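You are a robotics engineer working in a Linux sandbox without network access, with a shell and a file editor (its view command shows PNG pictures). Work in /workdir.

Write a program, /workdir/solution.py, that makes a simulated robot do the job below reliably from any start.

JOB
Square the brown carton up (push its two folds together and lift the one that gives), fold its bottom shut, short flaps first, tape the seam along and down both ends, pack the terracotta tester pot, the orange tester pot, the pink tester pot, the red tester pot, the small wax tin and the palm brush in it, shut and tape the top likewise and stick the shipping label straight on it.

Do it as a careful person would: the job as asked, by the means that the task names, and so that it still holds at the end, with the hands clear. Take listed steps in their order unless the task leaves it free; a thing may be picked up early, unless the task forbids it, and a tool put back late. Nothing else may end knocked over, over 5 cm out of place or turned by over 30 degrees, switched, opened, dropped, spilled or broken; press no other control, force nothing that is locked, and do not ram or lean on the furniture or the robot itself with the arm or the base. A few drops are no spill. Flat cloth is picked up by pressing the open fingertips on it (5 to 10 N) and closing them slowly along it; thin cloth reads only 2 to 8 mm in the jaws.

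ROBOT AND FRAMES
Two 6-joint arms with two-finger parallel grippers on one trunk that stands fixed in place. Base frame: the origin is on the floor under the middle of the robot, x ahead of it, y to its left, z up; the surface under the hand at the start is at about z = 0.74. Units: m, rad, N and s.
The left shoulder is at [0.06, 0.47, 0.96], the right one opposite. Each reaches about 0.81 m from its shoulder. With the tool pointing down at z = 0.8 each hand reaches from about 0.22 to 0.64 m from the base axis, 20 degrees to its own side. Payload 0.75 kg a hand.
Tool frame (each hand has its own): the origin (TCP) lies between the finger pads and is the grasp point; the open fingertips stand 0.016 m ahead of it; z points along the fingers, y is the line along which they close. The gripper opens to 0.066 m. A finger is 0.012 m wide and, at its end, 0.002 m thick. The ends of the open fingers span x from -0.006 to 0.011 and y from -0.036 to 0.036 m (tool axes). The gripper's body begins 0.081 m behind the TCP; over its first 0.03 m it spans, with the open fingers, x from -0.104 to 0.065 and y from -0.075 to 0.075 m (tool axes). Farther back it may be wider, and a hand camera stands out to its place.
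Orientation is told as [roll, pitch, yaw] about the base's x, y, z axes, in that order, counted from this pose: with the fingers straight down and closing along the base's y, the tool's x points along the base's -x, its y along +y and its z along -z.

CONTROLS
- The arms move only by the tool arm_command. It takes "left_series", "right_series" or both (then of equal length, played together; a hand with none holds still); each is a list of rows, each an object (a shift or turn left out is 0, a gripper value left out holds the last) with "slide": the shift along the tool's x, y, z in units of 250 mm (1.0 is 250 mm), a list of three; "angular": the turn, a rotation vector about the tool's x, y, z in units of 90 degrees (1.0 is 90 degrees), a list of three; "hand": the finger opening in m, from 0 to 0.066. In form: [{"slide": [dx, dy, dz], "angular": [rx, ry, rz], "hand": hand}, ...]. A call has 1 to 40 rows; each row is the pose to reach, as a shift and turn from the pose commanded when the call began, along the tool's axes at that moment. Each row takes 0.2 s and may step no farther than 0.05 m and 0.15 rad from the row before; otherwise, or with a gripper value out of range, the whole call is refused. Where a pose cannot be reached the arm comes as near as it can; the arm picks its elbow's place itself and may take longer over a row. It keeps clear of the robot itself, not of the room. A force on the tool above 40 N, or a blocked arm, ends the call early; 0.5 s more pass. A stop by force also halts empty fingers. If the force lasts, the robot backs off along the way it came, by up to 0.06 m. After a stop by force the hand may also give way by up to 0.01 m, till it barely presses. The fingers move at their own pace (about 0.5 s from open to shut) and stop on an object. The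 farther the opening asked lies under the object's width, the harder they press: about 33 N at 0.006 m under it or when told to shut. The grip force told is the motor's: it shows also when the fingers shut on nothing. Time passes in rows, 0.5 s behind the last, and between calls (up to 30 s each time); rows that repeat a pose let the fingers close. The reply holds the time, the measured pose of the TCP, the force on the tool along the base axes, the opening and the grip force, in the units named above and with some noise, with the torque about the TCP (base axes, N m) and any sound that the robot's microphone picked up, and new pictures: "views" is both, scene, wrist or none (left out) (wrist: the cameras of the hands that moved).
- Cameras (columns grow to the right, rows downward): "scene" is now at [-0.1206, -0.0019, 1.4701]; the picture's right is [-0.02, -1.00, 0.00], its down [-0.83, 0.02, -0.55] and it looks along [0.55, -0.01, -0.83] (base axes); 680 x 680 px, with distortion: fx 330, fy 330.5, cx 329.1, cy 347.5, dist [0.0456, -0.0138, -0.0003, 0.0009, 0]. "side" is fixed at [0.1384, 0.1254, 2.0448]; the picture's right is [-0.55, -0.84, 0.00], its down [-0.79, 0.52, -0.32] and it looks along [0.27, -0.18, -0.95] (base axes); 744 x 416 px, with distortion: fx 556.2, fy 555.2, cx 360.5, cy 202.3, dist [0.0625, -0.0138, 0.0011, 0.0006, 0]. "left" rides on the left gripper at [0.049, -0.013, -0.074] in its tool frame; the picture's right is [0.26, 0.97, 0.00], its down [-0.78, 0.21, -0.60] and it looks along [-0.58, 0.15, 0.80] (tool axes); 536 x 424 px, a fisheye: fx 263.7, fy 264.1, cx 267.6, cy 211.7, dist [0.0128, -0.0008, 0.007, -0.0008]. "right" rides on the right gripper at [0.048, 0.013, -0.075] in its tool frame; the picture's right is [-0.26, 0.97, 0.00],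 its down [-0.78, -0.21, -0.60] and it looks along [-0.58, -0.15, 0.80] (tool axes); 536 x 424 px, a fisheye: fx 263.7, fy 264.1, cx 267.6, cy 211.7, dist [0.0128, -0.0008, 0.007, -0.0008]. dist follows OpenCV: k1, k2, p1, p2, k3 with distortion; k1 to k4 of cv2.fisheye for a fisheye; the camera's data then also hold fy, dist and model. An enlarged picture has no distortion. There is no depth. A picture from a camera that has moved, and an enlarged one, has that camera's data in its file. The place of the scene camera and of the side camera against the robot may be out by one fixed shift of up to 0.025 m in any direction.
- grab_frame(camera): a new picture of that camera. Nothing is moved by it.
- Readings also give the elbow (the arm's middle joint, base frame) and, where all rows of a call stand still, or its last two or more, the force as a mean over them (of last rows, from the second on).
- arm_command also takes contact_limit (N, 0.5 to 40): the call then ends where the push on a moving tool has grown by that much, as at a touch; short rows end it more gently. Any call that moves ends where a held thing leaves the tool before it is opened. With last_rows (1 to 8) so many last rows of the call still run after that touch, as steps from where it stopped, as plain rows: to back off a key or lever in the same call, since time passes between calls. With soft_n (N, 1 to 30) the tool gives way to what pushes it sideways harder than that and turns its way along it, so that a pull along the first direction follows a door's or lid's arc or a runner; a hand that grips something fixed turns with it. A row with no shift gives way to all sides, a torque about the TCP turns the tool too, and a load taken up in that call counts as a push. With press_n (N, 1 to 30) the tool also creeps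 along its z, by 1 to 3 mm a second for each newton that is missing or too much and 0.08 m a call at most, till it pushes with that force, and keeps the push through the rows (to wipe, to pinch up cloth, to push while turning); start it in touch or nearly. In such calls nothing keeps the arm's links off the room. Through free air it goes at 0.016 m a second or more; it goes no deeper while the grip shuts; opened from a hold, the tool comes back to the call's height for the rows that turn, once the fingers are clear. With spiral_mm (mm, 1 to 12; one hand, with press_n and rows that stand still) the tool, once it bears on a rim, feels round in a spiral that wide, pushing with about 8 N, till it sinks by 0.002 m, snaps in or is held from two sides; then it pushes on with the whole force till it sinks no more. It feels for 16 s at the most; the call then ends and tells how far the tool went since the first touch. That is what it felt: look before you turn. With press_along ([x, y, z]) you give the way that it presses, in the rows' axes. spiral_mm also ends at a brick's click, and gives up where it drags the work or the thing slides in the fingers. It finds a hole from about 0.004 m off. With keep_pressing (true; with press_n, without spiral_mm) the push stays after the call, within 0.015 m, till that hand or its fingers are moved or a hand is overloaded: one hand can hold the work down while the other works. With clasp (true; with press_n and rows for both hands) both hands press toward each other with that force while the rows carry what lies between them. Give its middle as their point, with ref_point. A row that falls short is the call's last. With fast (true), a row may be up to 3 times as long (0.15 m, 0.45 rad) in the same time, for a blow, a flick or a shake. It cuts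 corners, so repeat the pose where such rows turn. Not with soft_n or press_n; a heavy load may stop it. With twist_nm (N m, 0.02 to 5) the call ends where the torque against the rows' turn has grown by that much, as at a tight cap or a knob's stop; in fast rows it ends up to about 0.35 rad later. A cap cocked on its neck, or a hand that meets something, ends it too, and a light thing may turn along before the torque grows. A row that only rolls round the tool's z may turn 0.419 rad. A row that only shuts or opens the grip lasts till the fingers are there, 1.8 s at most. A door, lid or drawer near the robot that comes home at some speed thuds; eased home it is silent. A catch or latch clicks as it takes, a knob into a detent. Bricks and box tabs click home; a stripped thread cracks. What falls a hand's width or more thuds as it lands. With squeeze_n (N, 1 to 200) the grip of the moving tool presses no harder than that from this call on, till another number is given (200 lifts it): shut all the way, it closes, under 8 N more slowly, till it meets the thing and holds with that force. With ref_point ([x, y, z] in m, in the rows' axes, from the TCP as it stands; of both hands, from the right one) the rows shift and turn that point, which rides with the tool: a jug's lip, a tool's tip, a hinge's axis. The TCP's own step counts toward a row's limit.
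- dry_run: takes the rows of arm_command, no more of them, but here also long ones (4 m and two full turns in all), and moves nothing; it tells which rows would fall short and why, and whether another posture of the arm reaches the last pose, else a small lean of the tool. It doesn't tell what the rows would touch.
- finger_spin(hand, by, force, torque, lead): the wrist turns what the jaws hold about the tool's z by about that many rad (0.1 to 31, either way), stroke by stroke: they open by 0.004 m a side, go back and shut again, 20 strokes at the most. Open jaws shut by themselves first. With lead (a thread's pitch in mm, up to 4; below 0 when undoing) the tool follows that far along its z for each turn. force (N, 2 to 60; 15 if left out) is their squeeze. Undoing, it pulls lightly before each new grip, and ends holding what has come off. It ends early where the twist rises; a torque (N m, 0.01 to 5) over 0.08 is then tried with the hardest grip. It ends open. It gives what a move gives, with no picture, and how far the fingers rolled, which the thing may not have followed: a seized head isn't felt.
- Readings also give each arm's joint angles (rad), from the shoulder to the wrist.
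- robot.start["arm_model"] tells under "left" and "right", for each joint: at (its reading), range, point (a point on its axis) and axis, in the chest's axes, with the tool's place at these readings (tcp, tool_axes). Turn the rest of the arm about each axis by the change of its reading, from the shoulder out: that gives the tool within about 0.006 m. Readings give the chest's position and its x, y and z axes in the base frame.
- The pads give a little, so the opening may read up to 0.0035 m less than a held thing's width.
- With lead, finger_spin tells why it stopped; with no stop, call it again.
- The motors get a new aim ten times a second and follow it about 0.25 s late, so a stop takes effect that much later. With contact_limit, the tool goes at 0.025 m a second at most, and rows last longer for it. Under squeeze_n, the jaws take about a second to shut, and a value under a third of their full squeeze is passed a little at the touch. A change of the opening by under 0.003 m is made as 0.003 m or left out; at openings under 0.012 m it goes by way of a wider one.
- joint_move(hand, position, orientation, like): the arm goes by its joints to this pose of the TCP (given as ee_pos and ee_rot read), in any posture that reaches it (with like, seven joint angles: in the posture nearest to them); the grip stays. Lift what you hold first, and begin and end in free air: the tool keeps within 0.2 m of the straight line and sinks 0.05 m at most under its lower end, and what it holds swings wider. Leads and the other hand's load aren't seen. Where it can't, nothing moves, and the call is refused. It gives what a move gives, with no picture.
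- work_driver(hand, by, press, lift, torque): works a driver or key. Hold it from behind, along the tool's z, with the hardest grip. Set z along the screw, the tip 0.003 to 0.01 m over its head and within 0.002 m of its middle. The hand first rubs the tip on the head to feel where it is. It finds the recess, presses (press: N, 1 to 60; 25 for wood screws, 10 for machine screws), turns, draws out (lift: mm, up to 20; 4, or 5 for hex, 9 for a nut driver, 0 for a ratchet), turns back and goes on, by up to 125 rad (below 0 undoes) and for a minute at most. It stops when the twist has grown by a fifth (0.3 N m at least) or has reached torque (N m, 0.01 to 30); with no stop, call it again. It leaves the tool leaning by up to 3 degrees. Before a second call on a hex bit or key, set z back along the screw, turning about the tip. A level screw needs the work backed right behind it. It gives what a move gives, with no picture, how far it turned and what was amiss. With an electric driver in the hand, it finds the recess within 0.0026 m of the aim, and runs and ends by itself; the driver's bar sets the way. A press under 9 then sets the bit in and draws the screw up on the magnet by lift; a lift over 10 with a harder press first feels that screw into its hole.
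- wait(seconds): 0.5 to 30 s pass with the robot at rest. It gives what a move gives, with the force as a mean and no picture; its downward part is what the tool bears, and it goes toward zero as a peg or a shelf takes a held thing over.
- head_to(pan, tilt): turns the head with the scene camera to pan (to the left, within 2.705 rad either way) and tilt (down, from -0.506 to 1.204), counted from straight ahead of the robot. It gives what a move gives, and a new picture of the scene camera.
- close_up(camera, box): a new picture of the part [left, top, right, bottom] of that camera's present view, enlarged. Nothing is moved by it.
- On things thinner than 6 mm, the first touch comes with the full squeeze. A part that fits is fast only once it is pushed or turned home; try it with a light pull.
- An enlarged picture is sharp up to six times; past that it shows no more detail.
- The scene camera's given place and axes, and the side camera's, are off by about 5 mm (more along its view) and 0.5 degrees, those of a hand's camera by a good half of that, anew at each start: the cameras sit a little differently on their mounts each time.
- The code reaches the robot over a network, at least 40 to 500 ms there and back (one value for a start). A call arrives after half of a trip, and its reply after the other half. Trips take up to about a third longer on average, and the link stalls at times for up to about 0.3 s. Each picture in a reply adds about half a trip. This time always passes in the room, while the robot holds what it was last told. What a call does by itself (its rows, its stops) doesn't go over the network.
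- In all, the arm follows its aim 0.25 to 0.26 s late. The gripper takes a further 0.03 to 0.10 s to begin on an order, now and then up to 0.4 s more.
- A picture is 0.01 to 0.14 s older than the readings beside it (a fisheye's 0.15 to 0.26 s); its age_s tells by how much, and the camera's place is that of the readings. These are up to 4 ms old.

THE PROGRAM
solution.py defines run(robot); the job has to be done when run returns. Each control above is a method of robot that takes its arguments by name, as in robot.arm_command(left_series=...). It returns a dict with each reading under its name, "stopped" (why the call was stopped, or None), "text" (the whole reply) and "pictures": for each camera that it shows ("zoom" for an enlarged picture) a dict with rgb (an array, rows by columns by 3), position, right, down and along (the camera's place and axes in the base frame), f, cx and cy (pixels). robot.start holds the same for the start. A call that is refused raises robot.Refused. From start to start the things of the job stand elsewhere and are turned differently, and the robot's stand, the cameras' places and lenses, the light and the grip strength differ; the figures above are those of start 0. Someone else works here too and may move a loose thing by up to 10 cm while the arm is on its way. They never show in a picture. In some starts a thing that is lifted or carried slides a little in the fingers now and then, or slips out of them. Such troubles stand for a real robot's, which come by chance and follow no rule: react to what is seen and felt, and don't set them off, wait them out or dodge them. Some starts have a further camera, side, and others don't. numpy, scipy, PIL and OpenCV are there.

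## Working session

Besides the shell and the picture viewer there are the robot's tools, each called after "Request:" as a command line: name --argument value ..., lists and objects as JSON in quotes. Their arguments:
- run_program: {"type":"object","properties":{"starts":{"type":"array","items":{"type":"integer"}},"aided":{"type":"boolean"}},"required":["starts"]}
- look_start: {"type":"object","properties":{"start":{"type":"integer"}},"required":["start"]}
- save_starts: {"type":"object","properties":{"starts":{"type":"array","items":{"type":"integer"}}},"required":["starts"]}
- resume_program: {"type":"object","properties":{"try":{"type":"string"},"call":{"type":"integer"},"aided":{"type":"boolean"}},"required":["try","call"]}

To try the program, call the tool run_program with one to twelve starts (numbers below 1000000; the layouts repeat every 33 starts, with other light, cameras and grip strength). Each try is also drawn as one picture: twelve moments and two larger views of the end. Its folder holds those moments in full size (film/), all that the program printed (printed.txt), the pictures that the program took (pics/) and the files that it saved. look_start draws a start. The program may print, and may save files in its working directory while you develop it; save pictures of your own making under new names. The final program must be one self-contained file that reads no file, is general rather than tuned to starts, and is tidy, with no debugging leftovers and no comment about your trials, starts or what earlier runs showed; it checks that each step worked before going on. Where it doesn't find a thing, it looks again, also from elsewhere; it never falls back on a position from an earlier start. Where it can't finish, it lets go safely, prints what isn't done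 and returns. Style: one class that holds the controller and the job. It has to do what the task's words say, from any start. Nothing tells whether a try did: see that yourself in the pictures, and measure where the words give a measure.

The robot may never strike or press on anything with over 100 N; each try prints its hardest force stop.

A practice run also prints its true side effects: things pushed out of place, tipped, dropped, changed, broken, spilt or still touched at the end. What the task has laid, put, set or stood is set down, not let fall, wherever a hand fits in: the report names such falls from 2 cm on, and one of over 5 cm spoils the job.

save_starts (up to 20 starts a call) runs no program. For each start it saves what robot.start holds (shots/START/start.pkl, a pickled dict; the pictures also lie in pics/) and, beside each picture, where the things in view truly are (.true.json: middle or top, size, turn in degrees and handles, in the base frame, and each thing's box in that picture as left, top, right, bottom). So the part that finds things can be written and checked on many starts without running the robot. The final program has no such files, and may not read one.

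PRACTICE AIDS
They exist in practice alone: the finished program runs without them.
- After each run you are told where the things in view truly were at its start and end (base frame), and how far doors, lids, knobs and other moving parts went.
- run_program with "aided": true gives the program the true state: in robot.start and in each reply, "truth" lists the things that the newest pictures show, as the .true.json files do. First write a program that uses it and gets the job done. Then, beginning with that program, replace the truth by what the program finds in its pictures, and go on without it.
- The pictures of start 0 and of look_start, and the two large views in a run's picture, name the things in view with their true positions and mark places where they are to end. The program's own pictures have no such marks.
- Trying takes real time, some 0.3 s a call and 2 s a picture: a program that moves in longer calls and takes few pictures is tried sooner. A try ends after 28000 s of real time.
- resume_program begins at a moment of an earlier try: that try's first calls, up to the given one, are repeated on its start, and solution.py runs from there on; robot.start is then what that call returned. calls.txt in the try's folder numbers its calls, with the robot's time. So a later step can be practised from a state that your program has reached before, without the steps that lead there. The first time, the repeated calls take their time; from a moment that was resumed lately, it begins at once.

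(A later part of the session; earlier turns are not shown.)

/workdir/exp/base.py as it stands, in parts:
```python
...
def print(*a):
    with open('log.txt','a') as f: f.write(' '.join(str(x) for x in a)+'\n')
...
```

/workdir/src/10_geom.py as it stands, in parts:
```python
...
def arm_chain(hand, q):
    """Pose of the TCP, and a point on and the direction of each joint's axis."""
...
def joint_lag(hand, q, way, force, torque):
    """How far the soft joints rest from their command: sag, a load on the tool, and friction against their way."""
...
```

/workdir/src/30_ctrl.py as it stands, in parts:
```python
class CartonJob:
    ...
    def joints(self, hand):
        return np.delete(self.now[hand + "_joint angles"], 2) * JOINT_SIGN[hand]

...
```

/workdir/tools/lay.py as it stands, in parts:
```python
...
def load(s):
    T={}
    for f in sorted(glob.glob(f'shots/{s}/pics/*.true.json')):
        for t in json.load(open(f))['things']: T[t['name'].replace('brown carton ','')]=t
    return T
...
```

```bash
cd /workdir; cat src/20_see.py src/40_look.py; cat exp/dev.py exp/e15.py b.sh l.sh
```

```text
# ---------------------------------------------------------------------- pictures
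# A view is a picture's dict with two more entries: the camera's true place "p" and axes "R".

def project(view, points):
    c = (np.asarray(points, float) - view["p"]) @ view["R"]
    k, model = view.get("dist"), view.get("model")
    if model == "fisheye":
        r = np.hypot(c[..., 0], c[..., 1]) + 1e-12
        t = np.arctan2(r, c[..., 2])
        x, y = (c[..., i] / r * t * (1 + k[0] * t ** 2 + k[1] * t ** 4 + k[2] * t ** 6 + k[3] * t ** 8) for i in (0, 1))
    else:
        x, y = (c[..., i] / np.maximum(c[..., 2], 1e-4) for i in (0, 1))
        if model:
            r2 = np.minimum(x * x + y * y, 2.5)
            g = 1 + k[0] * r2 + k[1] * r2 ** 2 + k[4] * r2 ** 3
            x, y = x * g + 2 * k[2] * x * y + k[3] * (r2 + 2 * x * x), y * g + k[2] * (r2 + 2 * y * y) + 2 * k[3] * x * y
    return np.stack([view["cx"] + view["f"] * x, view["cy"] + view.get("fy", view["f"]) * y], axis=-1)


def sample(image, uv):
    """The image's values at pixel places, not-a-number outside it."""
    uv = np.asarray(uv, np.float32)
    flat = uv.reshape(-1, 2)
    flat = np.pad(flat, ((0, -len(flat) % 256), (0, 0))).reshape(-1, 256, 2)
    values = cv2.remap(image, flat, None, cv2.INTER_LINEAR, borderValue=(np.nan,) * 4)
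    return values.reshape(-1, *image.shape[2:])[:uv.size // 2].reshape(uv.shape[:-1] + image.shape[2:])


def level_grid(x0, x1, y0, y1, z, step):
    xs, ys = np.meshgrid(np.arange(x0, x1, step), np.arange(y0, y1, step), indexing="ij")
    return np.stack([xs, ys, np.full_like(xs, z)], axis=-1)


def smooth(view):
    if "smooth" not in view:
        view["smooth"] = cv2.GaussianBlur(view["rgb"].astype(np.float32), (0, 0), 0.7)
    return view["smooth"]


def warmth(rgb):
    return (rgb[..., 0] - rgb[..., 2]) / (rgb.sum(axis=-1) + 20)


def edge_normals(view, points, along, outward):
    """Pixel places of points on edges, and the picture's directions across these edges."""
    uv = project(view, points)
    normals = (project(view, points + 0.001 * along) - uv)[:, ::-1] * [1, -1]
    normals /= np.linalg.norm(normals, axis=1, keepdims=True) + 1e-9
    side = np.einsum("ij,ij->i", project(view, points + 0.001 * outward) - uv, normals)
    return uv, normals * np.where(side < 0, -1, 1)[:, None]


def peaks(strength, steps):
    """For each row: where it is greatest, between the steps, and how great."""
    rows = np.arange(len(strength))
    best = np.clip(strength.argmax(axis=1), 2, strength.shape[1] - 3)
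    near = np.clip(strength[rows[:, None], best[:, None] + np.arange(-2, 3)], 0, None) ** 2 + 1e-9
    return (near * steps[best[:, None] + np.arange(-2, 3)]).sum(axis=1) / near.sum(axis=1), strength[rows, best]


def flat_outline():
    """Points round the flat carton: place from its middle, outward direction, lowest and highest level."""
    half, rim, rows = (LENGTH + WIDTH) / 2, HEIGHT / 2 + FLAP, []
    for side in (-1, 1):
        rows += [(d, side * rim, 0, side, np.nan, CARD if d < 0 else FLAT_TOP)
                 for d in np.arange(0.012 - half, half - 0.006, 0.006) if not -0.04 < d < -0.02]
        rows += [(side * (half - SLOT / 2 * (abs(w) > HEIGHT / 2)), w, side, 0,
                  *((FLAT_TOP - 2 * CARD, FLAT_TOP) if side > 0 else (0, 2 * CARD)))
                 for w in np.arange(-0.12, 0.121, 0.006) if abs(abs(w) - HEIGHT / 2) > 0.007]
    rows = np.array(rows)
    rows[(rows[:, 3] != 0) & (rows[:, 0] > -0.03), 5] = FLAT_TOP
    return rows


def flat_edges(view, place, reach):
    """Matches the flat carton's outline: points in its own axes, the pixels found for them, the edges' normals."""
    rows, axes = flat_outline(), about_z(place[2])
    middle = vec(place[0], place[1], TABLE)
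    outward = np.c_[rows[:, 2:4], np.zeros(len(rows))] @ axes.T
    facing = np.einsum("ij,ij->i", view["p"] - middle - rows[:, :2] @ axes[:, :2].T, outward) > 0
    own = np.c_[rows[:, :2], np.where(facing, rows[:, 4], rows[:, 5])]
    sharp = np.isfinite(own[:, 2])
    own[~sharp, 2] = rows[~sharp, 5] if reach > 12 else 0
    uv, normals = edge_normals(view, middle + own @ axes.T, np.cross(Z, outward), outward)
    steps = np.arange(-reach - 2, reach + 2.01, 0.5)
    colours = sample(smooth(view), uv[:, None] + steps[None, :, None] * normals[:, None])
    warm, light = warmth(colours), colours.sum(axis=-1)
    fall = np.nan_to_num(warm[:, :-4] - warm[:, 4:], nan=-1)
    fall[~(light[:, 4:] > 0.4 * light[:, :-4])] = -1
    across, strength = peaks(fall, steps[2:-2])
    good = (strength > 0.05) & (sharp | (reach > 12))
    return own[good], (uv + across[:, None] * normals)[good], normals[good]


def find_flat(view):
    """The flat carton's middle and the heading (rad) from its low fold to its raised one; None if not in view."""
    step = 0.003
    grid = level_grid(0.1, 0.9, -0.75, 0.45, TABLE + 0.01, step)
    top = np.nan_to_num(sample(smooth(view), project(view, grid)))
    tone = top / table_colour(view)
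    brown = ((warmth(tone * 100) > 0.1) & (np.abs(tone[..., 1] / (tone.mean(axis=-1) + 1e-6) - 1) < 0.08)
             & (tone.mean(axis=-1) > 0.6)).astype(np.float32)
    reach = np.arange(-90, 91) * step
    best = (0.0, None)
    for yaw in np.radians(np.arange(-180, 0, 3.0)):
        u, v = (np.abs(reach[:, None] * a[0] + reach[None] * a[1]) for a in about_z(yaw).T[:2])
        beyond = np.maximum(u - (LENGTH + WIDTH) / 2, v - HEIGHT / 2 - FLAP)
        shape = (np.where(beyond < 0, 1, np.where(beyond < 0.02, -1, 0)) / np.sum(beyond < 0)).astype(np.float32)
        score = cv2.filter2D(brown, -1, shape, borderType=cv2.BORDER_CONSTANT)
        if score.max() > best[0]:
            best = (score.max(), vec(*grid.reshape(-1, 3)[score.argmax(), :2], yaw))
    if best[0] < 0.6:
        return None
    place, axes = best[1], about_z(best[1][2])
    along = np.arange(-0.05, 0.0501, 0.001)
    across = np.r_[-0.12:-0.06:0.005, 0.06:0.12:0.005]
    strips = vec(*place[:2], TABLE + FLAT_TOP) + along[:, None, None] * axes[:, 0] + across[None, :, None] * axes[:, 1]
    light = np.nan_to_num(sample(smooth(view), project(view, strips))).sum(axis=-1).mean(axis=1)
    dip = cv2.blur(light[None], (25, 1))[0] - cv2.blur(light[None], (5, 1))[0]
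    if dip[along > 0.02].max() > dip[along < -0.02].max():
        place[2] += np.pi
    return place


def table_colour(view):
    """The bare table's colour: the commonest one on the part of it before the robot."""
    colours = sample(smooth(view), project(view, level_grid(0.25, 0.68, -0.72, 0.2, TABLE, 0.006))).reshape(-1, 3)
    colours = colours[np.isfinite(colours).all(axis=1)]
    light = colours.sum(axis=1)
    colours = colours[light > 0.5 * np.median(light)]
    warm = warmth(colours)
    return np.median(colours[warm < np.percentile(warm, 35)], axis=0)


def misplacement(hand, q, offsets):
    """The turn and shift that take what rides on a hand from where it is read to where it is."""
    (p, R), (true_p, true_R) = arm_chain(hand, q)[:2], arm_chain(hand, q + offsets)[:2]
    return true_R @ R.T, true_p - true_R @ R.T @ p


def set_place(view, offsets, mounts):
    """Gives a view its camera's true place, from the joints' offsets and the cameras' seats on their mounts."""
    camera = view["camera"]
    u, _, v = np.linalg.svd(np.array([view["right"], view["down"], view["along"]]).T)
    p, R = np.array(view["position"]) + u @ v @ mounts[camera][:3], u @ v
    if camera in HANDS:
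        twist, shift = misplacement(camera, view["q"], offsets[camera])
        p, R = twist @ p + shift, twist @ R
    view["p"], view["R"] = p, R @ Rotation.from_rotvec(mounts[camera][3:]).as_matrix()
    return view


def finger_edges(view, offsets, reach):
    """Matches the ends of the open fingers in their hand's picture: tool points, pixels found, normals."""
    own, along, outward = [], [], []
    for side in (-1, 1):
        corners = FINGER_END * [1, side, 1]
        for a, b, count in ((corners[0], corners[1], 8), (corners[2], corners[3], 4), (corners[3], corners[4], 8)):
            own += [a + t * (b - a) for t in np.linspace(0.15, 0.85, count)]
            along += [unit(b - a)] * count
            outward += [unit((a + b) / 2 - corners.mean(axis=0))] * count
    p, R = arm_chain(view["camera"], view["q"] + offsets[view["camera"]])[:2]
    uv, normals = edge_normals(view, p + np.array(own) @ R.T, np.array(along) @ R.T, np.array(outward) @ R.T)
    steps = np.arange(-reach - 2, reach + 2.01, 0.5)
    light = sample(smooth(view), uv[:, None] + steps[None, :, None] * normals[:, None]).sum(axis=-1)
    across, strength = peaks(np.nan_to_num(light[:, 4:] - light[:, :-4]) * (light[:, :-4] < 200), steps[2:-2])
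    good = strength > 70
    return np.array(own)[good], (uv + across[:, None] * normals)[good], normals[good]


def calibrate(views, place):
    """Fits the flat carton's place, the joints' offsets and the cameras' seats to the carton and the fingers."""
    seat, joints = [0.002, 0.002, 0.003] + [0.005] * 3, [0.04, 0.01, 0.012, 0.07, 0.05, 0.06]
    spread = np.array([0.03, 0.03, 0.05] + joints * 2 + seat * 2 + [0.02] * 3 + [0.009] * 3)
    on_hands = [view for view in views if view["camera"] in HANDS]

    def unpack(x):
        at, offsets = place + x[:3], dict(zip(HANDS, x[3:15].reshape(2, 6)))
        mounts = dict(zip(HANDS + ("scene",), x[15:].reshape(3, 6)))
        for view in views:
            set_place(view, offsets, mounts)
        return at, offsets, mounts

    def misses(x):
        at, offsets, _ = unpack(x)
        frames = [(vec(at[0], at[1], TABLE), about_z(at[2]))] * len(views)
        frames += [arm_chain(view["camera"], view["q"] + offsets[view["camera"]])[:2] for view in on_hands]
        return [np.einsum("ij,ij->i", project(view, p + own @ R.T) - found, normals)
                for view, (p, R), (own, found, normals) in zip(views + on_hands, frames, matches)]

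    def cost(x):
        miss = np.concatenate(misses(x)) / tolerance
        return np.r_[np.sign(miss) * tolerance * np.sqrt(np.log1p(miss ** 2)), 3 * x / spread]

    x = np.zeros(len(spread))
    for reach in (50, 35, 18, 8, 4):
        at, offsets, _ = unpack(x)
        matches = [flat_edges(view, at, reach) for view in views]
        matches += [finger_edges(view, offsets, min(reach, 14)) for view in on_hands]
        tolerance = reach / (2 if reach > 20 else 4)
        x = least_squares(cost, x, x_scale=spread, max_nfev=12).x
    return (*unpack(x), [int(np.sum(np.abs(miss) < 1.5)) for miss in misses(x)[:len(views)]])

    # ------------------------------------------------------------------ looking

    def view_of(self, camera, picture):
        view = dict(picture, camera=camera, q=self.joints(camera) if camera in HANDS else None)
        return set_place(view, self.offsets, self.mounts)

    def look(self, camera):
        return self.view_of(camera, self.call("grab_frame", camera=camera)["pictures"][camera])

    def look_close(self, point, size):
        """An enlarged scene picture, about size wide at the point."""
        lens = set_place(self.lens, self.offsets, self.mounts)
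        middle, half = project(lens, point), lens["f"] * size / 2 / ((point - lens["p"]) @ lens["R"][:, 2])
        box = np.clip(np.r_[middle - half, middle + half], 0, lens["rgb"].shape[0]).astype(int)
        return self.view_of("scene", self.call("close_up", camera="scene", box=box.tolist())["pictures"]["zoom"])

    def turn_head(self, pan, tilt):
        self.lens = self.view_of("scene", self.call("head_to", pan=pan, tilt=tilt)["pictures"]["scene"])
        return self.lens

    def park(self, *hands):
        self.swing({hand: PARKED[hand] for hand in hands or HANDS}, OPEN)

    def survey_poses(self, hand, middle, count):
        """Poses, as unlike each other as can be, from which the hand's camera sees the flat carton."""
        found = []
        for toward, tilt, roll in itertools.product(range(0, 360, 20), (5, 20, 35, 50), range(0, 360, 20)):
            sight = slant(heading(toward), tilt)
            R = frame(sight, heading(roll)) @ turn(Y, 22)
            p = middle - 0.36 * sight - R @ HAND_CAMERA
            wrist = p - WRIST_TO_TCP * R[:, 2]
            if p[2] > 0.88 and 0.25 < p[0] < 0.56 and 0.18 < wrist[0] < 0.56 and joint_margin(hand, p, R) > 0.25:
                q = arm_joints(hand, p, R)
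                if abs(q[3]) < 1.3 and abs(q[5]) < 2.2 and abs(wrist[1] + SHOULDER[hand][1]) > 0.3:
                    found.append((q * [2, 2, 2, 1, 1.5, 0.7], (p, R)))
        spots = np.array([spot for spot, _ in found])
        chosen = [int(np.linalg.norm(spots - spots.mean(axis=0), axis=1).argmin())]
        while len(chosen) < count:
            chosen.append(int(np.linalg.norm(spots[:, None] - spots[chosen], axis=2).min(axis=1).argmax()))
        return [found[k][1] for k in sorted(chosen, key=lambda k: spots[k][5])]

    def survey(self):
        """Finds the flat carton and calibrates the arms and the cameras on it."""
        self.park()
        for pan, tilt in ((HEAD_PAN, HEAD_TILT), (0.2, 1.0), (-0.6, 0.9)):
            place = find_flat(self.turn_head(pan, tilt))
            if place is not None:
                break
        else:
            raise RuntimeError("the flat carton is not to be seen")
        if pan != HEAD_PAN:
            self.turn_head(HEAD_PAN, HEAD_TILT)
        middle = vec(place[0], place[1], TABLE)
        views = [self.look_close(middle, 0.5)]
        for hand in HANDS:
            for goal in self.survey_poses(hand, middle, 6):
                self.swing({hand: goal})
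                views.append(self.look(hand))
            self.park(hand)
        self.flat, offsets, self.mounts, counts = calibrate(views, place)
        for hand in HANDS:
            q = arm_joints(hand, *self.aim[hand]) + offsets[hand] - self.offsets[hand]
            self.aim[hand], self.offsets[hand] = arm_chain(hand, q)[:2], offsets[hand]
        return views, counts

import json, pickle, time
np.set_printoptions(precision=3,suppress=True,linewidth=170)
def log(*a):
    with open('log.txt','a') as f: f.write(' '.join(str(x) for x in a)+'\n')
class Dev(CartonJob):
    SKIP=('robot','now','T')
    quiet=False
    def __init__(s,robot):
        s.n=0; s.T={}
        super().__init__(robot)
        if RESUME: s.__dict__.update(pickle.loads(RESUME)); s.quiet=False
    def dump(s):
        d={k:v for k,v in s.__dict__.items() if k not in s.SKIP}
        def strip(v):
            if isinstance(v,dict): return {k:(strip(x) if k!='rgb' else np.zeros(x.shape[:2]+(0,),np.uint8)) for k,x in v.items() if k!='smooth'}
            return v
        with open('state.pk','ab') as f: pickle.dump((s.n,pickle.dumps(strip(d))),f)
    def call(s,name,**a):
        s.dump()
        r=super().call(name,**a); s.n+=1
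        if r.get('truth') is not None and r.get('pictures'): s.T={t['name'].replace('brown carton ',''):t for t in r['truth']}
        return r
    def play(s,rows,**o):
        ok=super().play(rows,**o); L=s.now
        if ok:
            with open('joints.pk','ab') as f:
                for h in HANDS: pickle.dump((h,h in rows,arm_joints(h,*s.sent[h]),s.joints(h),s.way[h],L[h+'_force'],L[h+'_moment'],s.push[h]),f)
        if not s.quiet or not ok:
          for h in rows:
            p,R=s.pose(h)
            log(f"#{s.n} t={L['time_s']:.0f} {h[0]} tip={p+R@TIP} d={np.round(s.held_back(h)*1000).astype(int)} dR={np.round(np.degrees(rotvec(R@s.aim[h][1].T))).astype(int)} F={np.round(L[h+'_force']).astype(int)} o={L[h+'_opening']*1000:.1f} g={L[h+'_grasp_force']:.0f}")
        extra=[l[:110] for l in L['text'].split('\n') if not l.startswith(('time_s','left_','right_','chest','head pan','left joints','right joints','stops so'))]
        if extra: log('   ',extra)
        return ok
    def zoom(s,P,size):
        v=s.look_close(np.array(P,float),size); s.truth(); return v
    def truth(s):
        T=getattr(s,'T',{})
        log(f'  @{s.n}',' | '.join(f"{n} {t.get('centre',t.get('top'))} y{t.get('yaw')} t{t.get('tilt')}" for n,t in T.items() if n in('brown carton','red tape gun')),'|',
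            ' '.join(f"{n[0].upper()}{n.split()[1][0]}={t['now']:.0f}" for n,t in sorted(T.items()) if 'now' in t and n.split()[0] in('left','right','front','back')))
def tip(P,R,o=None,side=0,push=None): return (np.array(P,float)-R@(TIP+Y*side*(o or 0)/2),R,o,push)
def run(robot):
    b=Dev(robot)
    try: script(b)
    except Exception:
        import traceback; log('\n'.join(l for l in traceback.format_exc().split('\n') if 'solution.py' in l or l[:1].isalpha())[-600:])
    b.dump()
def aimed(hand,P,z,y):
    "the roll (of the two) with the better joint margin"
    Rs=[frame(z,y),frame(z,-np.asarray(y,float))]
    return max(Rs,key=lambda R:joint_margin(hand,np.array(P,float)-R@TIP,R))
def camdown(h,t):
    z=slant(heading(h),t); R=frame(z,heading(h+90))
    return R if R[2,0]<0 else frame(z,heading(h-90))
def camup(h,t): return camdown(h,t)@turn(Z,180)
def script(b):
    e=about_z(b.flat[2])[:,0]; n=np.cross(e,Z); L=vec(*b.flat[:2],0.74)-0.19*e
    b.L,b.e,b.nn=L,e,n
    at=lambda d,w,z:L+d*e+w*n+z*Z
    RH=camup(-58,15); RR=frame(slant(-n,45),Z); o=0.03
    tipR=lambda d,w,z,R=RR:tip(at(d,w,z),R,o,-1)
    b.swing({'left':tip(at(.11,-.01,.08),RH)[:2],'right':tipR(.205,.145,.08)[:2]},o)
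    b.follow({'left':[tip(at(.11,-.01,.012),RH,0.06)],'right':[tipR(.205,.142,.005)]},speed=0.08)
    b.move('left',*tip(at(.11,-.01,.009),RH,push=-12*Z))
    C=at(.17,.03,.05)
    b.follow({'right':[tipR(.205,.122,.005)]},speed=0.04)
    b.zoom(C,0.5)
    for a0,a1 in((0,25),(25,55)):
        b.follow({'right':[tipR(.205,.051+.068*np.cos(a),.005+.068*np.sin(a),frame(slant(-n,45+np.degrees(a)*0.3),Z)) for a in np.radians(np.linspace(a0,a1,5)[1:])]},speed=0.05)
        b.zoom(C,0.5)
    b.shift('right',0.04*n); b.zoom(C,0.5)
#!/bin/bash
# b.sh expfile [run[_startN] call]
cd /workdir
python3 - "$@" <<'P'
import sys,pickle,glob
a=sys.argv[1:]; R=None
if len(a)>1:
    r=a[1].split('_'); d=glob.glob(f'runs/{int(r[0]):03d}_'+('start'+r[1] if len(r)>1 else '*'))[0]; n=int(a[2])
    with open(d+'/state.pk','rb') as f:
        while True:
            try: k,s=pickle.load(f)
            except EOFError: break
            if k==n: R=s
    assert R; print(d,n)
src=''.join(open(f).read() for f in sorted(glob.glob('src/[0-8]*.py')))
open('solution.py','w').write(src+f'\nRESUME={R!r}\n'+open('exp/dev.py').read()+open('exp/'+a[0]+'.py').read())
P
#!/bin/bash
# l.sh [width] [tail]: logs of the newest run
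cd /workdir; n=$(ls runs | tail -1 | cut -c1-3)
for d in runs/${n}_*; do echo "== $d"; cut -c1-${1:-190} $d/log.txt | tail -${2:-200}; done
```

```bash
cd /workdir; ./l.sh; ls runs/019_start22 runs/019_start22/pics | head -60; python3 tools/m.py 19 -k zoom -c 3 -s 500
```

```text
== runs/019_start22
#35 t=116 l tip=[ 0.489 -0.006  0.819] d=[ 0  0 -1] dR=[0 0 0] F=[-9 11  1] o=30.0 g=0
#35 t=116 r tip=[ 0.344 -0.1    0.831] d=[0 1 0] dR=[0 0 0] F=[-2 -6  2] o=30.0 g=0
#36 t=118 l tip=[ 0.488 -0.006  0.752] d=[-1  1  0] dR=[0 0 0] F=[0 0 2] o=60.0 g=0
#36 t=118 r tip=[ 0.347 -0.1    0.755] d=[ 0  1 -1] dR=[0 0 0] F=[-2 -4  4] o=30.0 g=0
#37 t=120 l tip=[ 0.488 -0.006  0.75 ] d=[-1  1  1] dR=[0 0 0] F=[-5  5 18] o=59.8 g=0
#38 t=121 r tip=[ 0.364 -0.099  0.756] d=[-3  2  0] dR=[0 0 0] F=[-6 -8  5] o=30.0 g=0
  @39 brown carton [0.48, -0.005, 0.742] y-90.0 t0 | Bb=-0 Fb=-0 Ft=0 Lb=0 Lt=0 Lw=2 Rb=-0
#40 t=123 r tip=[ 0.368 -0.098  0.778] d=[-7  3 -8] dR=[-1  1  1] F=[  2  10 -12] o=30.7 g=2
  @41 brown carton [0.48, -0.005, 0.742] y-90.0 t0 | Bb=-16 Fb=0 Ft=0 Lb=0 Lt=0 Lw=2 Rb=-0
#42 t=124 r tip=[ 0.383 -0.096  0.805] d=[-13   4  -9] dR=[-1  1  1] F=[-9 -7  2] o=30.7 g=2
  @43 brown carton [0.48, -0.005, 0.742] y-90.0 t0 | Bb=-38 Fb=0 Ft=0 Lb=0 Lt=0 Lw=2 Rb=-0
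#44 t=126 r tip=[ 0.355 -0.098  0.813] d=[0 3 0] dR=[0 0 1] F=[ 3  7 -7] o=30.0 g=0
  @45 brown carton [0.48, -0.005, 0.742] y-90.0 t0 | Bb=-15 Fb=0 Ft=0 Lb=0 Lt=0 Lw=2 Rb=-0
runs/019_start22:
calls.txt
film
film.png
joints.pk
log.txt
pics
printed.txt
solution.py
state.pk

runs/019_start22/pics:
058_zoom.json
058_zoom.png
061_zoom.json
061_zoom.png
063_zoom.json
063_zoom.png
065_zoom.json
065_zoom.png
runs/019_start22 4
```

View /workdir/tmp/m.png

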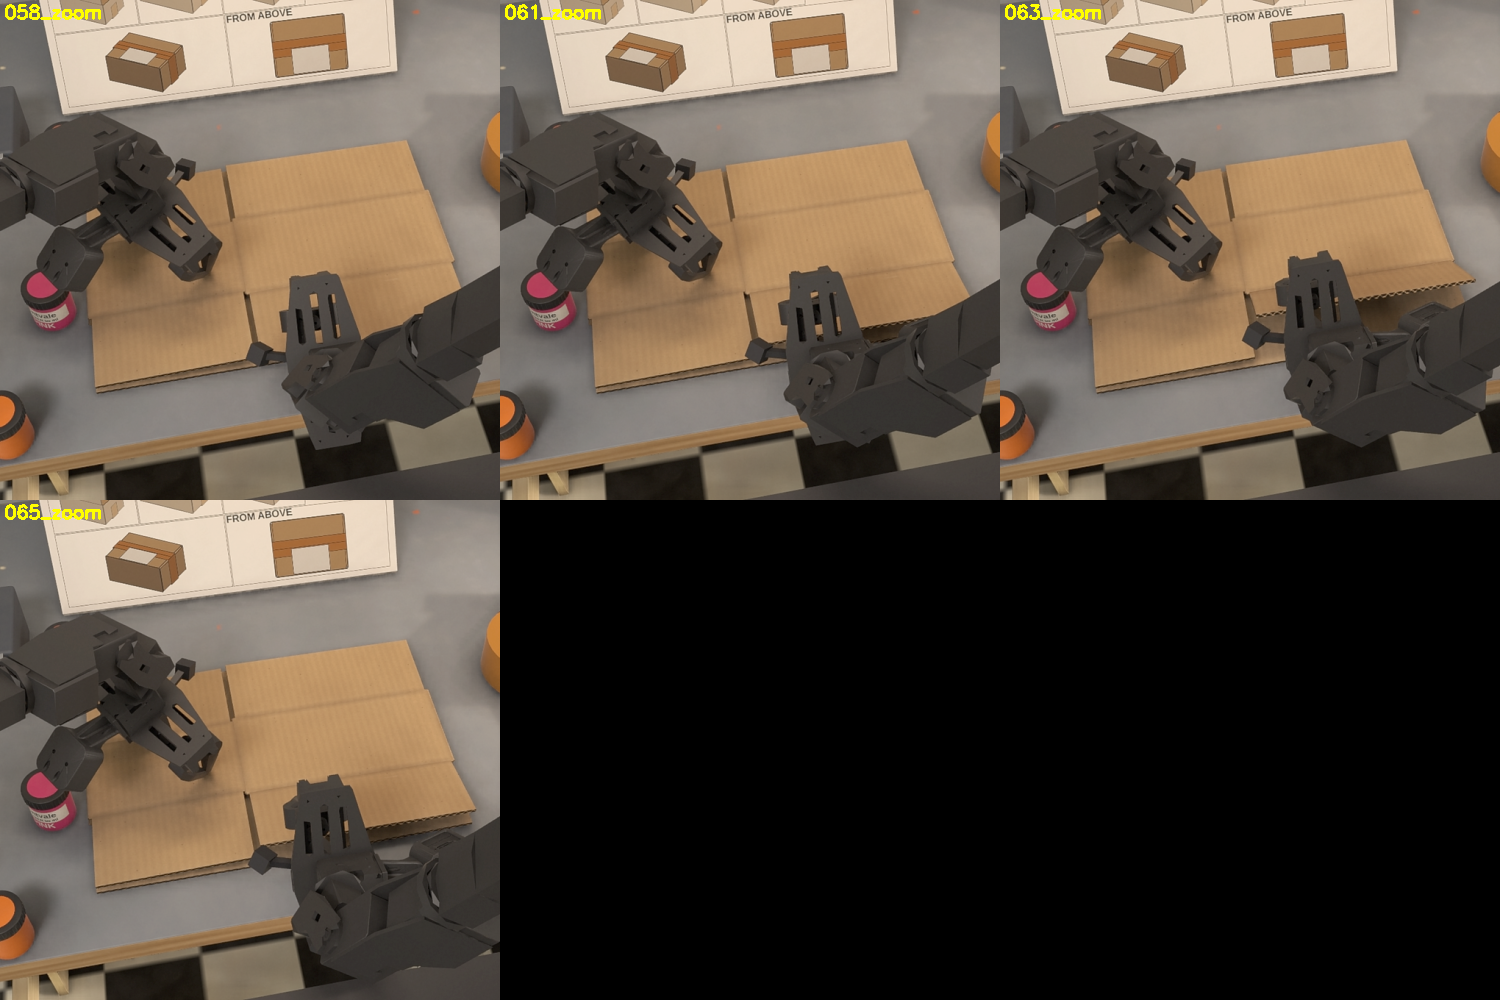

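```bash
cd /workdir; for e in 9 10 11 13 14; do echo "--- e$e"; cat exp/e$e.py | cut -c1-200; done; ls runs; for r in runs/01[0-8]_*; do echo == $r; grep '@' $r/log.txt | cut -c1-150 | tail -8; done
```

```text
--- e9
def script(b):
    b.head(-0.25,0.8)
    RL=frame(slant(-Y,25),X)
    if RL[2,0]<0: RL=frame(RL[:,2],-X)
    def RR(t): return frame(slant(Y,t),Z)
    o=0.04
    def tipR(y,z,t): return tip([0.42,y,z],RR(t),o,-1)
    b.swing({'left':tip([0.42,-0.033,0.85],RL)[:2],'right':tipR(-0.435,0.85,30)[:2]},0.03)
    b.follow({'left':[tip([0.42,-0.033,0.76],RL,0.02)],'right':[tipR(-0.435,0.76,30)]})
    b.follow({'left':[tip([0.42,-0.033,0.736],RL,0.02)],'right':[tipR(-0.435,0.734,30)]},speed=0.05)
    C=[0.43,-0.23,0.80]
    b.zoom('scene',C,0.6)
    z=0.734+b.held_back('right',vec(0,-o/2,TIP))[2]
    b.follow({'right':[tipR(-0.435,z+0.003,30)]},speed=0.05)
    for y in (-0.42,-0.405,-0.39):
        b.follow({'right':[tipR(y,z+0.003,30)]},speed=0.05)
    b.zoom('scene',C,0.6)
    yh=-0.037-0.22
    def arc(ph,push=0.01):
        t=30+15*min(1,ph/60); a=np.radians(ph)
        c=vec(0,yh-0.16*np.cos(a),0.748+0.16*np.sin(a))+0.014*RR(t)[:,2]+vec(0,push,0)
        return tipR(c[1],c[2],t)
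    for a0,a1 in((0,8),(8,20),(20,40),(40,65)):
        b.follow({'right':[arc(p,0.02) for p in np.linspace(a0,a1,4)[1:]]},speed=0.06)
        b.zoom('scene',C,0.6)
--- e10
def script(b):
    b.take_hold(); log(b.now['text'])
    b.head(-0.25,0.8)
    RL=frame(slant(-Y,25),X)
    if RL[2,0]<0: RL=frame(RL[:,2],-X)
    RR=frame(slant(Y,5),X)
    if joint_margin('right',vec(0.43,-0.44,0.76),RR)<0.1: RR=frame(slant(Y,5),-X)
    b.swing({'left':tip([0.43,-0.036,0.85],RL)[:2],'right':tip([0.43,-0.438,0.85],RR)[:2]},0.03)
    b.follow({'left':[tip([0.43,-0.036,0.76],RL,0.02)],'right':[tip([0.43,-0.438,0.76],RR,0.02)]})
    b.follow({'left':[tip([0.43,-0.036,0.722],RL,0.02)],'right':[tip([0.43,-0.438,0.743],RR,0.02)]},speed=0.05)
    C=[0.43,-0.23,0.80]
    b.zoom('scene',C,0.6)
    b.shift('right',Y*0.02,speed=0.04)
    for k in range(6):
        if not b.shift('right',Y*0.012,speed=0.04): break
        b.zoom('scene',C,0.6)
        log({n:t['now'] for n,t in b.T.items() if 'wall' in n})
    b.shift('right',Z*0.015,speed=0.04)
    b.zoom('scene',C,0.6)
    log({n:t['now'] for n,t in b.T.items() if 'wall' in n})
--- e11
def script(b):
    b.take_hold()
    b.head(-0.15,0.8)
    t=b.T['brown carton']; e=heading(t['yaw']); n=heading(t['yaw']-90); L=vec(*t['centre'][:2],0.74)-0.11*e
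    log(L,e); b.L,b.e,b.nn=L,e,n
    RL=camup(-45,30); pin=L+0.19*e+0.118*n
    log(arm_joints('left',pin+0.02*Z,RL))
    def RR(t): return frame(slant(-e,t),Z)
    o=0.04
    def tipR(d,z,t): return tip(L+d*e+z*Z,RR(t),o,-1)
    b.swing({'left':tip(pin+0.1*Z,RL)[:2],'right':tipR(0.395,0.1,30)[:2]},0.0)
    b.follow({'left':[tip(pin+0.025*Z,RL,0.0)],'right':[tipR(0.395,0.02,30)]})
    b.follow({'left':[tip(pin-0.006*Z,RL,0.0)],'right':[tipR(0.395,-0.004,30)]},speed=0.05)
    C=L+0.19*e+0.05*Z
    b.zoom('scene',C,0.55)
    z=-0.004+b.held_back('right',vec(0,-o/2,TIP))[2]
    b.follow({'right':[tipR(0.395,z+0.002,30),tipR(0.368,z+0.002,30)]},speed=0.05)
    b.zoom('scene',C,0.55)
    def arc(ph):
        a=np.radians(ph); return tipR(0.22+0.16*np.cos(a)-0.012,z+0.16*np.sin(a),30)
    for a0,a1 in((0,10),(10,20),(20,30)):
        b.follow({'right':[arc(p) for p in np.linspace(a0,a1,4)[1:]]},speed=0.06)
        b.zoom('scene',C,0.55)
    b.shift('left',0.04*Z+0.03*n); b.zoom('scene',C,0.55)
    b.follow({'right':[arc(p) for p in (20,10,2)]},speed=0.06); b.zoom('scene',C,0.55)
--- e13
def script(b):
    b.take_hold(); b.quiet=True
    views,counts=b.survey()
    pickle.dump([{k:x for k,x in v.items() if k!='smooth'} for v in views],open('cal.pk','wb'))
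    b.zoom([*b.flat[:2],0.74],0.55)
    t=b.T['brown carton'] if 'brown carton' in b.T else None
    i=b.T['inside']; c=np.array(i['top'])+0.045*heading(i['yaw']+90)+0.08*heading(i['yaw'])
    log('flat',b.flat[:2],np.degrees(b.flat[2]),'err',np.round((b.flat[:2]-c[:2])*1000,1),round(wrap(np.degrees(b.flat[2])-i['yaw']),1),counts)
    for k,v in b.offsets.items(): log('off',k,np.round(v*1000,1))
    for k,v in b.mounts.items(): log('mount',k,np.round(v*1000,1))
    log('time',b.now['time_s'],b.n)
--- e14
def script(b):
    b.take_hold(); b.quiet=True; b.survey(); b.quiet=False
    e=about_z(b.flat[2])[:,0]; n=np.cross(e,Z); L=vec(*b.flat[:2],0.74)-0.19*e
    log(b.n,L,e); b.L,b.e,b.nn=L,e,n
    RL=camup(-45,30); pin=L+0.19*e+0.118*n
    def RR(t): return frame(slant(-e,t),Z)
    o=0.04
    def tipR(d,z,t): return tip(L+d*e+z*Z+0.01*n,RR(t),o,-1)
    b.swing({'left':tip(pin+0.1*Z,RL)[:2],'right':tipR(0.39,0.1,25)[:2]},0.0)
    b.follow({'left':[tip(pin+0.025*Z,RL,0.0)],'right':[tipR(0.39,0.02,25)]})
    b.follow({'left':[tip(pin-0.006*Z,RL,0.0)],'right':[tipR(0.39,0.001,25)]},speed=0.05)
    C=L+0.19*e+0.05*Z
    b.zoom(C,0.55)
    b.follow({'right':[tipR(0.368,0.001,25)]},speed=0.05)
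    b.zoom(C,0.55)
    def arc(ph):
        a=np.radians(ph); return tipR(0.22+0.16*np.cos(a)-0.015,0.001+0.16*np.sin(a),25)
    for a0,a1 in((0,10),(10,20),(20,30)):
        b.follow({'right':[arc(p) for p in np.linspace(a0,a1,4)[1:]]},speed=0.06)
        b.zoom(C,0.55)
    b.shift('left',0.04*Z+0.03*n); b.zoom(C,0.55)
    b.follow({'right':[arc(p) for p in (20,10,2)]},speed=0.06); b.zoom(C,0.55)
003_start0
004_start11
005_start11
006_start11
007_start11
008_start11
009_start11
010_start11
011_start15
011_start3
012_start11
013_start11
014_start22
015_start17
015_start22
016_start11
016_start22
017_start22
018_start22
019_start22
== runs/010_start11
== runs/011_start15
== runs/011_start3
== runs/012_start11
  @5 brown carton [0.43, -0.155, 0.742] y-90.0 t0 | Bb=0 Bt=0 Bw=178 Lb=0 Lt=0 Lw=2 Rb=-0
  @10 brown carton [0.438, -0.141, 0.742] y-90.0 t0 | Bb=0 Bt=0 Bw=178 Lb=0 Lt=0 Lw=2 Rb=-0
  @12 brown carton [0.44, -0.137, 0.745] y-91.0 t2 | Bb=0 Bt=0 Bw=178 Lb=0 Lt=0 Lw=2 Rb=-0
  @14 brown carton [0.441, -0.135, 0.755] y-92.0 t7 | Bb=0 Bw=178 Fb=0 Lb=0 Lt=0 Lw=2 Rb=-0
  @16 brown carton [0.445, -0.13, 0.771] y-91.0 t15 | Bb=0 Bw=178 Fb=0 Lb=0 Lt=0 Lw=2 Rb=-0
  @18 brown carton [0.449, -0.133, 0.742] y-89.0 t0 | Bw=178 Fb=-0 Ft=-0 Lb=0 Lt=0 Lw=2 Rb=-0
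== runs/013_start11
  @7 brown carton [0.434, -0.161, 0.742] y-90.0 t0 | red tape gun [0.464, -0.566, 0.769] y10.0 t0 | Bb=0 Bw=178 Lb=0 Lt=0 Lw=2 Rb=-0
  @10 brown carton [0.437, -0.16, 0.742] y-90.0 t0 | red tape gun [0.464, -0.566, 0.769] y10.0 t0 | Bb=0 Bw=178 Lb=0 Lt=0 Lw=2 Rb=-0
  @12 brown carton [0.443, -0.154, 0.742] y-91.0 t0 | red tape gun [0.464, -0.566, 0.769] y10.0 t0 | Bb=0 Bw=178 Lb=0 Lt=0 Lw=2 Rb=-0
  @14 brown carton [0.448, -0.149, 0.742] y-92.0 t0 | red tape gun [0.464, -0.566, 0.769] y10.0 t0 | Bb=0 Bw=178 Lb=0 Lt=0 Lw=2 Rb=-0
  @16 brown carton [0.453, -0.143, 0.742] y-93.0 t0 | red tape gun [0.464, -0.566, 0.769] y10.0 t0 | Bb=0 Bw=178 Lb=0 Lt=0 Lw=2 Rb=-0
  @19 brown carton [0.454, -0.143, 0.742] y-93.0 t0 | red tape gun [0.464, -0.566, 0.769] y10.0 t0 | Bw=178 Fb=0 Lb=0 Lt=0 Lw=2 Rb=-0
== runs/014_start22
  @8 brown carton [0.483, -0.012, 0.742] y-88.0 t0 | red tape gun [0.519, -0.415, 0.769] y10.0 t0 | Bb=1 Bt=0 Bw=178 Fb=0 Lb=0 Rb=-0
  @10 brown carton [0.48, -0.01, 0.742] y-87.0 t0 | red tape gun [0.52, -0.415, 0.769] y10.0 t0 | Bb=1 Bt=0 Bw=178 Fb=0 Lb=0 Rb=-0
  @12 brown carton [0.48, -0.01, 0.742] y-87.0 t0 | red tape gun [0.52, -0.415, 0.769] y10.0 t0 | Bb=1 Bt=0 Bw=178 Fb=0 Lb=0 Rb=-0
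  @14 brown carton [0.48, -0.01, 0.742] y-87.0 t0 | Bb=1 Bt=0 Bw=178 Fb=0 Lb=0 Lw=2 Rb=-0
  @16 brown carton [0.48, -0.01, 0.742] y-87.0 t0 | Bb=1 Bt=0 Bw=178 Fb=0 Lb=0 Lw=2 Rb=-0
  @18 brown carton [0.477, -0.006, 0.742] y-89.0 t0 | Bb=0 Bt=0 Bw=178 Fb=0 Lb=0 Lw=2 Rb=-0
  @20 brown carton [0.477, -0.006, 0.742] y-89.0 t0 | red tape gun [0.52, -0.415, 0.769] y10.0 t0 | Bb=0 Bt=0 Bw=178 Fb=0 Lb=0 Rb=-0
== runs/015_start17
== runs/015_start22
== runs/016_start11
  @34 brown carton [0.43, -0.155, 0.742] y-90.0 t0 | red tape gun [0.464, -0.566, 0.769] y10.0 t0 | Bb=0 Bt=0 Bw=178 Rb=-0
== runs/016_start22
  @35 brown carton [0.48, -0.005, 0.742] y-90.0 t0 | red tape gun [0.514, -0.416, 0.769] y10.0 t0 | Bb=0 Rb=-0
== runs/017_start22
  @38 red tape gun [0.514, -0.416, 0.769] y10.0 t0 | Bb=1 Bt=0 Bw=178 Fb=0 Lb=0 Lw=2 Rb=-0
  @40 red tape gun [0.514, -0.416, 0.769] y10.0 t0 | Bb=1 Bt=0 Bw=178 Fb=0 Lb=0 Lw=2 Rb=-0
  @42 red tape gun [0.514, -0.416, 0.769] y10.0 t0 | Bb=3 Bt=0 Bw=178 Fb=2 Lb=-1 Lw=2 Rb=-2
  @44 brown carton [0.471, -0.003, 0.795] y-84.0 t24 | Bb=3 Bt=0 Bw=178 Fb=2 Lb=-1 Lw=2 Rb=-2
  @46 brown carton [0.483, 0.028, 0.779] y-76.0 t9 | Bb=0 Bt=0 Bw=178 Fb=1 Lb=-1 Lw=2 Rb=-0
  @48 brown carton [0.483, 0.028, 0.779] y-76.0 t9 | Bb=0 Bt=0 Bw=178 Fb=1 Lb=-1 Lw=2 Rb=-0
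  @50 brown carton [0.483, 0.028, 0.779] y-76.0 t9 | red tape gun [0.514, -0.416, 0.769] y10.0 t0 | Bb=0 Bt=0 Bw=178 Fb=1 Lb=-1 Rb=-0
== runs/018_start22
  @38 brown carton [0.488, -0.007, 0.742] y-93.0 t0 | Bb=0 Bt=0 Bw=178 Fb=0 Lb=0 Lw=2 Rb=-0
  @40 brown carton [0.488, -0.007, 0.742] y-93.0 t0 | Bb=0 Bt=0 Bw=178 Fb=0 Lb=0 Lw=2 Rb=-0
  @42 brown carton [0.488, -0.007, 0.742] y-93.0 t0 | Bb=0 Bt=0 Bw=178 Fb=0 Lb=0 Lw=2 Rb=-0grep: runs/015_start17/log.txt: No such file or directory
grep: runs/015_start22/log.txt: No such file or directory
```

```bash
cd /workdir; cat runs/013_start11/log.txt | cut -c1-170 | tail -32; python3 tools/m.py 13 -k zoom -c 3 -s 480
```

```text
right_opening: 0.0659
right_grasp_force: 0.1
right_joint angles: [0.689, 0.309, 0.0, 1.41, -0.002, 1.45, 0.686]
right_elbow: [0.1741, -0.3761, 1.2281]
chest position: [0.0, -0.0, 0.9599]
chest axes: [[1.0, 0.0, 0.0], [0.0, 1.0, 0.0], [0.0, 0.0, 1.0]]
head pan, tilt: [0.007, 0.958]
#4 t=8 l tip=[ 0.429 -0.036  0.848] d=[-1  0 -2] dR=[0 0 0] F=[-10  11   0] o=30.0 g=0
#4 t=8 r tip=[ 0.431 -0.438  0.85 ] d=[1 0 0] dR=[0 0 0] F=[ 8  1 -1] o=30.0 g=0
#5 t=9 l tip=[ 0.43  -0.037  0.759] d=[ 0 -1 -1] dR=[0 0 0] F=[ 1 -2  3] o=20.0 g=0
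#5 t=9 r tip=[ 0.431 -0.439  0.761] d=[ 1 -1  1] dR=[0 0 0] F=[2 1 2] o=20.0 g=0
#6 t=11 l tip=[ 0.438 -0.044  0.746] d=[ 8 -8 24] dR=[-2 -1  1] F=[-9 11 19] o=21.1 g=2
#6 t=11 r tip=[ 0.43  -0.442  0.743] d=[ 0 -4  0] dR=[0 0 0] F=[ 1 -1  5] o=20.0 g=0
  @7 brown carton [0.434, -0.161, 0.742] y-90.0 t0 | red tape gun [0.464, -0.566, 0.769] y10.0 t0 | Bb=0 Bw=178 Lb=0 Lt=0 Lw=2 Rb=-0
#8 t=13 r tip=[ 0.43  -0.442  0.743] d=[  0 -24   0] dR=[-1  0 -2] F=[ -9 -12   8] o=20.4 g=2
#9 t=14 r tip=[ 0.432 -0.44   0.744] d=[  2 -34   1] dR=[-1  0 -3] F=[ -7 -17   8] o=20.0 g=0
  @10 brown carton [0.437, -0.16, 0.742] y-90.0 t0 | red tape gun [0.464, -0.566, 0.769] y10.0 t0 | Bb=0 Bw=178 Lb=0 Lt=0 Lw=2 Rb=-0
{'left wall': 2.0, 'back wall': 178.0}
#11 t=16 r tip=[ 0.435 -0.435  0.743] d=[  5 -41   0] dR=[-1  0 -3] F=[ -8 -21   7] o=20.0 g=0
  @12 brown carton [0.443, -0.154, 0.742] y-91.0 t0 | red tape gun [0.464, -0.566, 0.769] y10.0 t0 | Bb=0 Bw=178 Lb=0 Lt=0 Lw=2 Rb=-0
{'left wall': 2.0, 'back wall': 178.0}
#13 t=18 r tip=[ 0.436 -0.429  0.744] d=[  6 -47   1] dR=[-2  0 -4] F=[ -8 -24   8] o=20.0 g=0
  @14 brown carton [0.448, -0.149, 0.742] y-92.0 t0 | red tape gun [0.464, -0.566, 0.769] y10.0 t0 | Bb=0 Bw=178 Lb=0 Lt=0 Lw=2 Rb=-0
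{'left wall': 2.0, 'back wall': 178.0}
#15 t=19 r tip=[ 0.437 -0.423  0.744] d=[  7 -53   1] dR=[-2  0 -4] F=[ -9 -28  10] o=20.0 g=0
  @16 brown carton [0.453, -0.143, 0.742] y-93.0 t0 | red tape gun [0.464, -0.566, 0.769] y10.0 t0 | Bb=0 Bw=178 Lb=0 Lt=0 Lw=2 Rb=-0
{'left wall': 2.1, 'back wall': 178.0}
#17 t=21 r tip=[ 0.437 -0.423  0.744] d=[0 0 0] dR=[0 0 0] F=[1 0 1] o=20.0 g=0
    ['stopped in row 2 (right hand): the arm was blocked (hand on something outside); the commanded pose is now the measured one']
#18 t=22 r tip=[ 0.439 -0.423  0.763] d=[2 0 4] dR=[ 0 -1  0] F=[ 0 -1 -5] o=20.0 g=0
  @19 brown carton [0.454, -0.143, 0.742] y-93.0 t0 | red tape gun [0.464, -0.566, 0.769] y10.0 t0 | Bw=178 Fb=0 Lb=0 Lt=0 Lw=2 Rb=-0
{'left wall': 2.0, 'back wall': 178.0}
runs/013_start11 6
```

View /workdir/tmp/m.png

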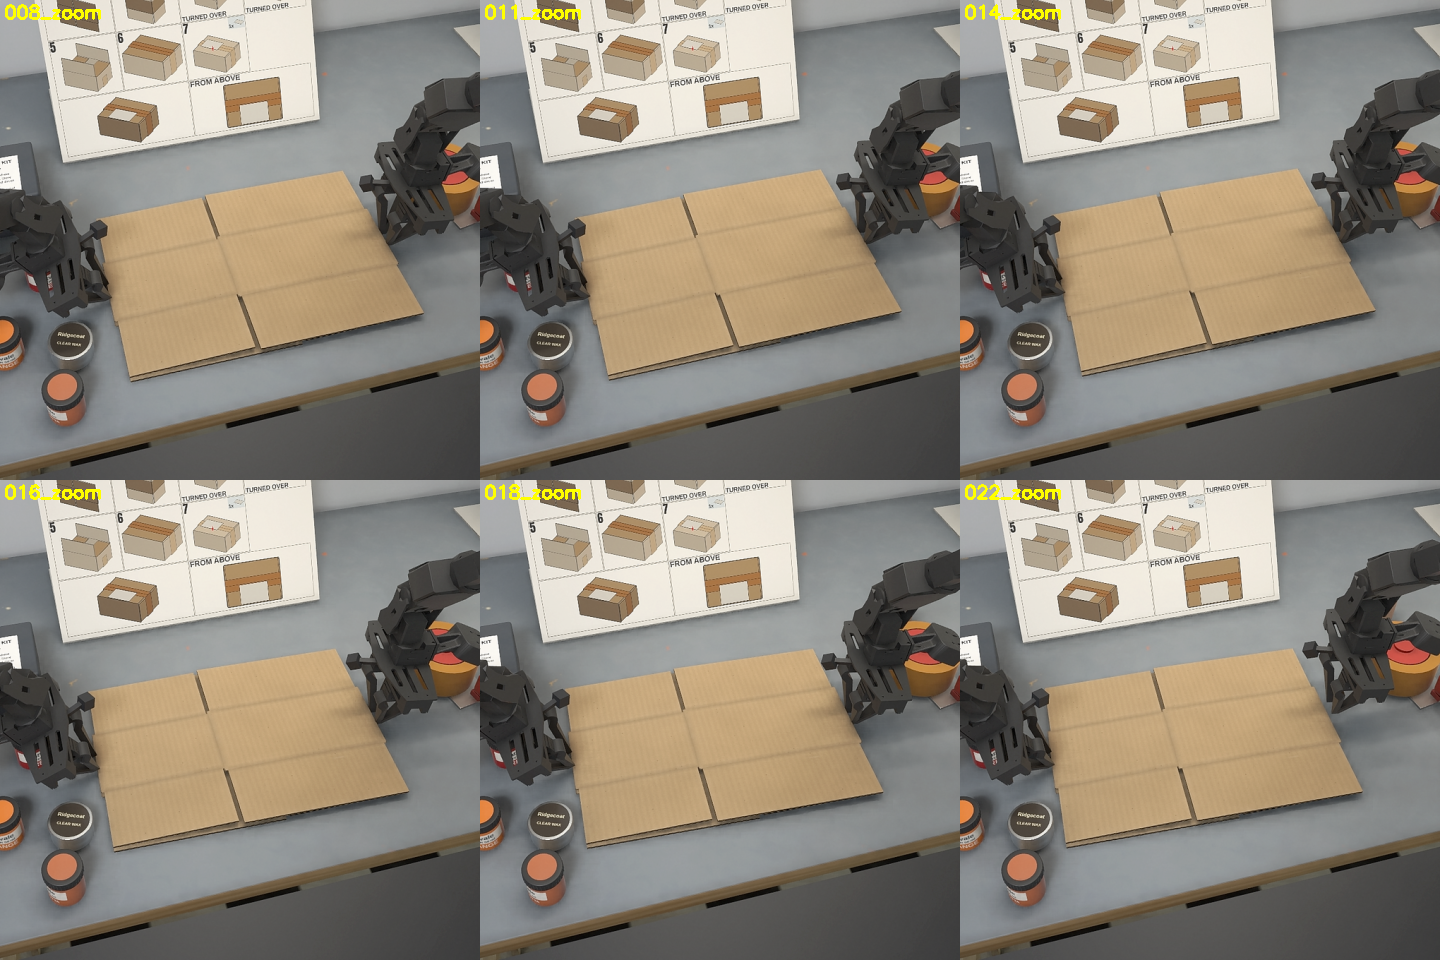

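```bash
cd /workdir; cat tools/lib.py; ls runs/*/joints.pk; cat > tools/kfit.py <<'E'
exec(open('/workdir/tools/lib.py').read())
import glob,pickle,sys
D=[]
for f in sorted(glob.glob('/workdir/runs/*/joints.pk'))[int(sys.argv[1]) if len(sys.argv)>1 else 0:]:
    with open(f,'rb') as h:
        while True:
            try: D.append(pickle.load(h))
            except EOFError: break
print(len(D))
T=[];E=[];G=[]
for h,moved,qc,q,way,F,M,push in D:
    if qc is None: continue
    p,R,pts,ax=arm_chain(h,q)
    tau=np.einsum('ij,ij->i',np.cross(p-pts,F),ax)+ax@np.array(M)
    e=(q-qc+np.pi)%(2*np.pi)-np.pi
    if np.abs(e).max()>0.3: continue
    sag=joint_lag(h,q,np.zeros(6),np.zeros(3),np.zeros(3))
    T.append(tau);E.append(e-sag)
T=np.array(T);E=np.array(E)
for j in range(6):
    A=np.c_[E[:,j],np.ones(len(E))]; c=np.linalg.lstsq(A,T[:,j],rcond=None)[0]
    print(j,'K',c.round(2),'resid',np.std(A@c-T[:,j]).round(3),'range',E[:,j].min().round(3),E[:,j].max().round(3),T[:,j].min().round(2),T[:,j].max().round(2))
E
python3 tools/kfit.py
```

```text
import glob,json,pickle,sys,os,time
for f in sorted(glob.glob('/workdir/src/[0-8]*.py')): pass
exec(''.join(open(f).read() for f in sorted(glob.glob('/workdir/src/[0-8]*.py'))))
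np.set_printoptions(precision=3,suppress=True,linewidth=170)
def plain(pic):
    v=dict(pic); v['p']=np.array(pic['position'],float); u,_,w=np.linalg.svd(np.array([pic['right'],pic['down'],pic['along']],float).T); v['R']=u@w; return v
def loadview(path):
    path=path.replace('.png',''); d=json.load(open(path+'.json')); d['rgb']=cv2.imread(path+'.png')[...,::-1].copy(); return plain(d)
def truth(s):
    T={}
    for f in sorted(glob.glob(f'/workdir/shots/{s}/pics/*.true.json')):
        for t in json.load(open(f))['things']: T[t['name'].replace('brown carton ','')]=t
    return T
runs/019_start22/joints.pk
14
0 K [49.23  0.01] resid 0.685 range -0.005 0.03 -1.27 1.76
1 K [207.4    0.95] resid 1.663 range -0.046 0.025 -9.76 3.94
2 K [151.92   0.38] resid 0.675 range -0.03 0.017 -4.43 3.37
3 K [62.24  0.25] resid 0.31 range -0.012 0.014 -0.7 1.23
4 K [118.59   0.84] resid 1.047 range -0.019 0.004 -2.58 2.94
5 K [15.28 -0.06] resid 0.124 range -0.006 0.01 -0.3 0.17
```

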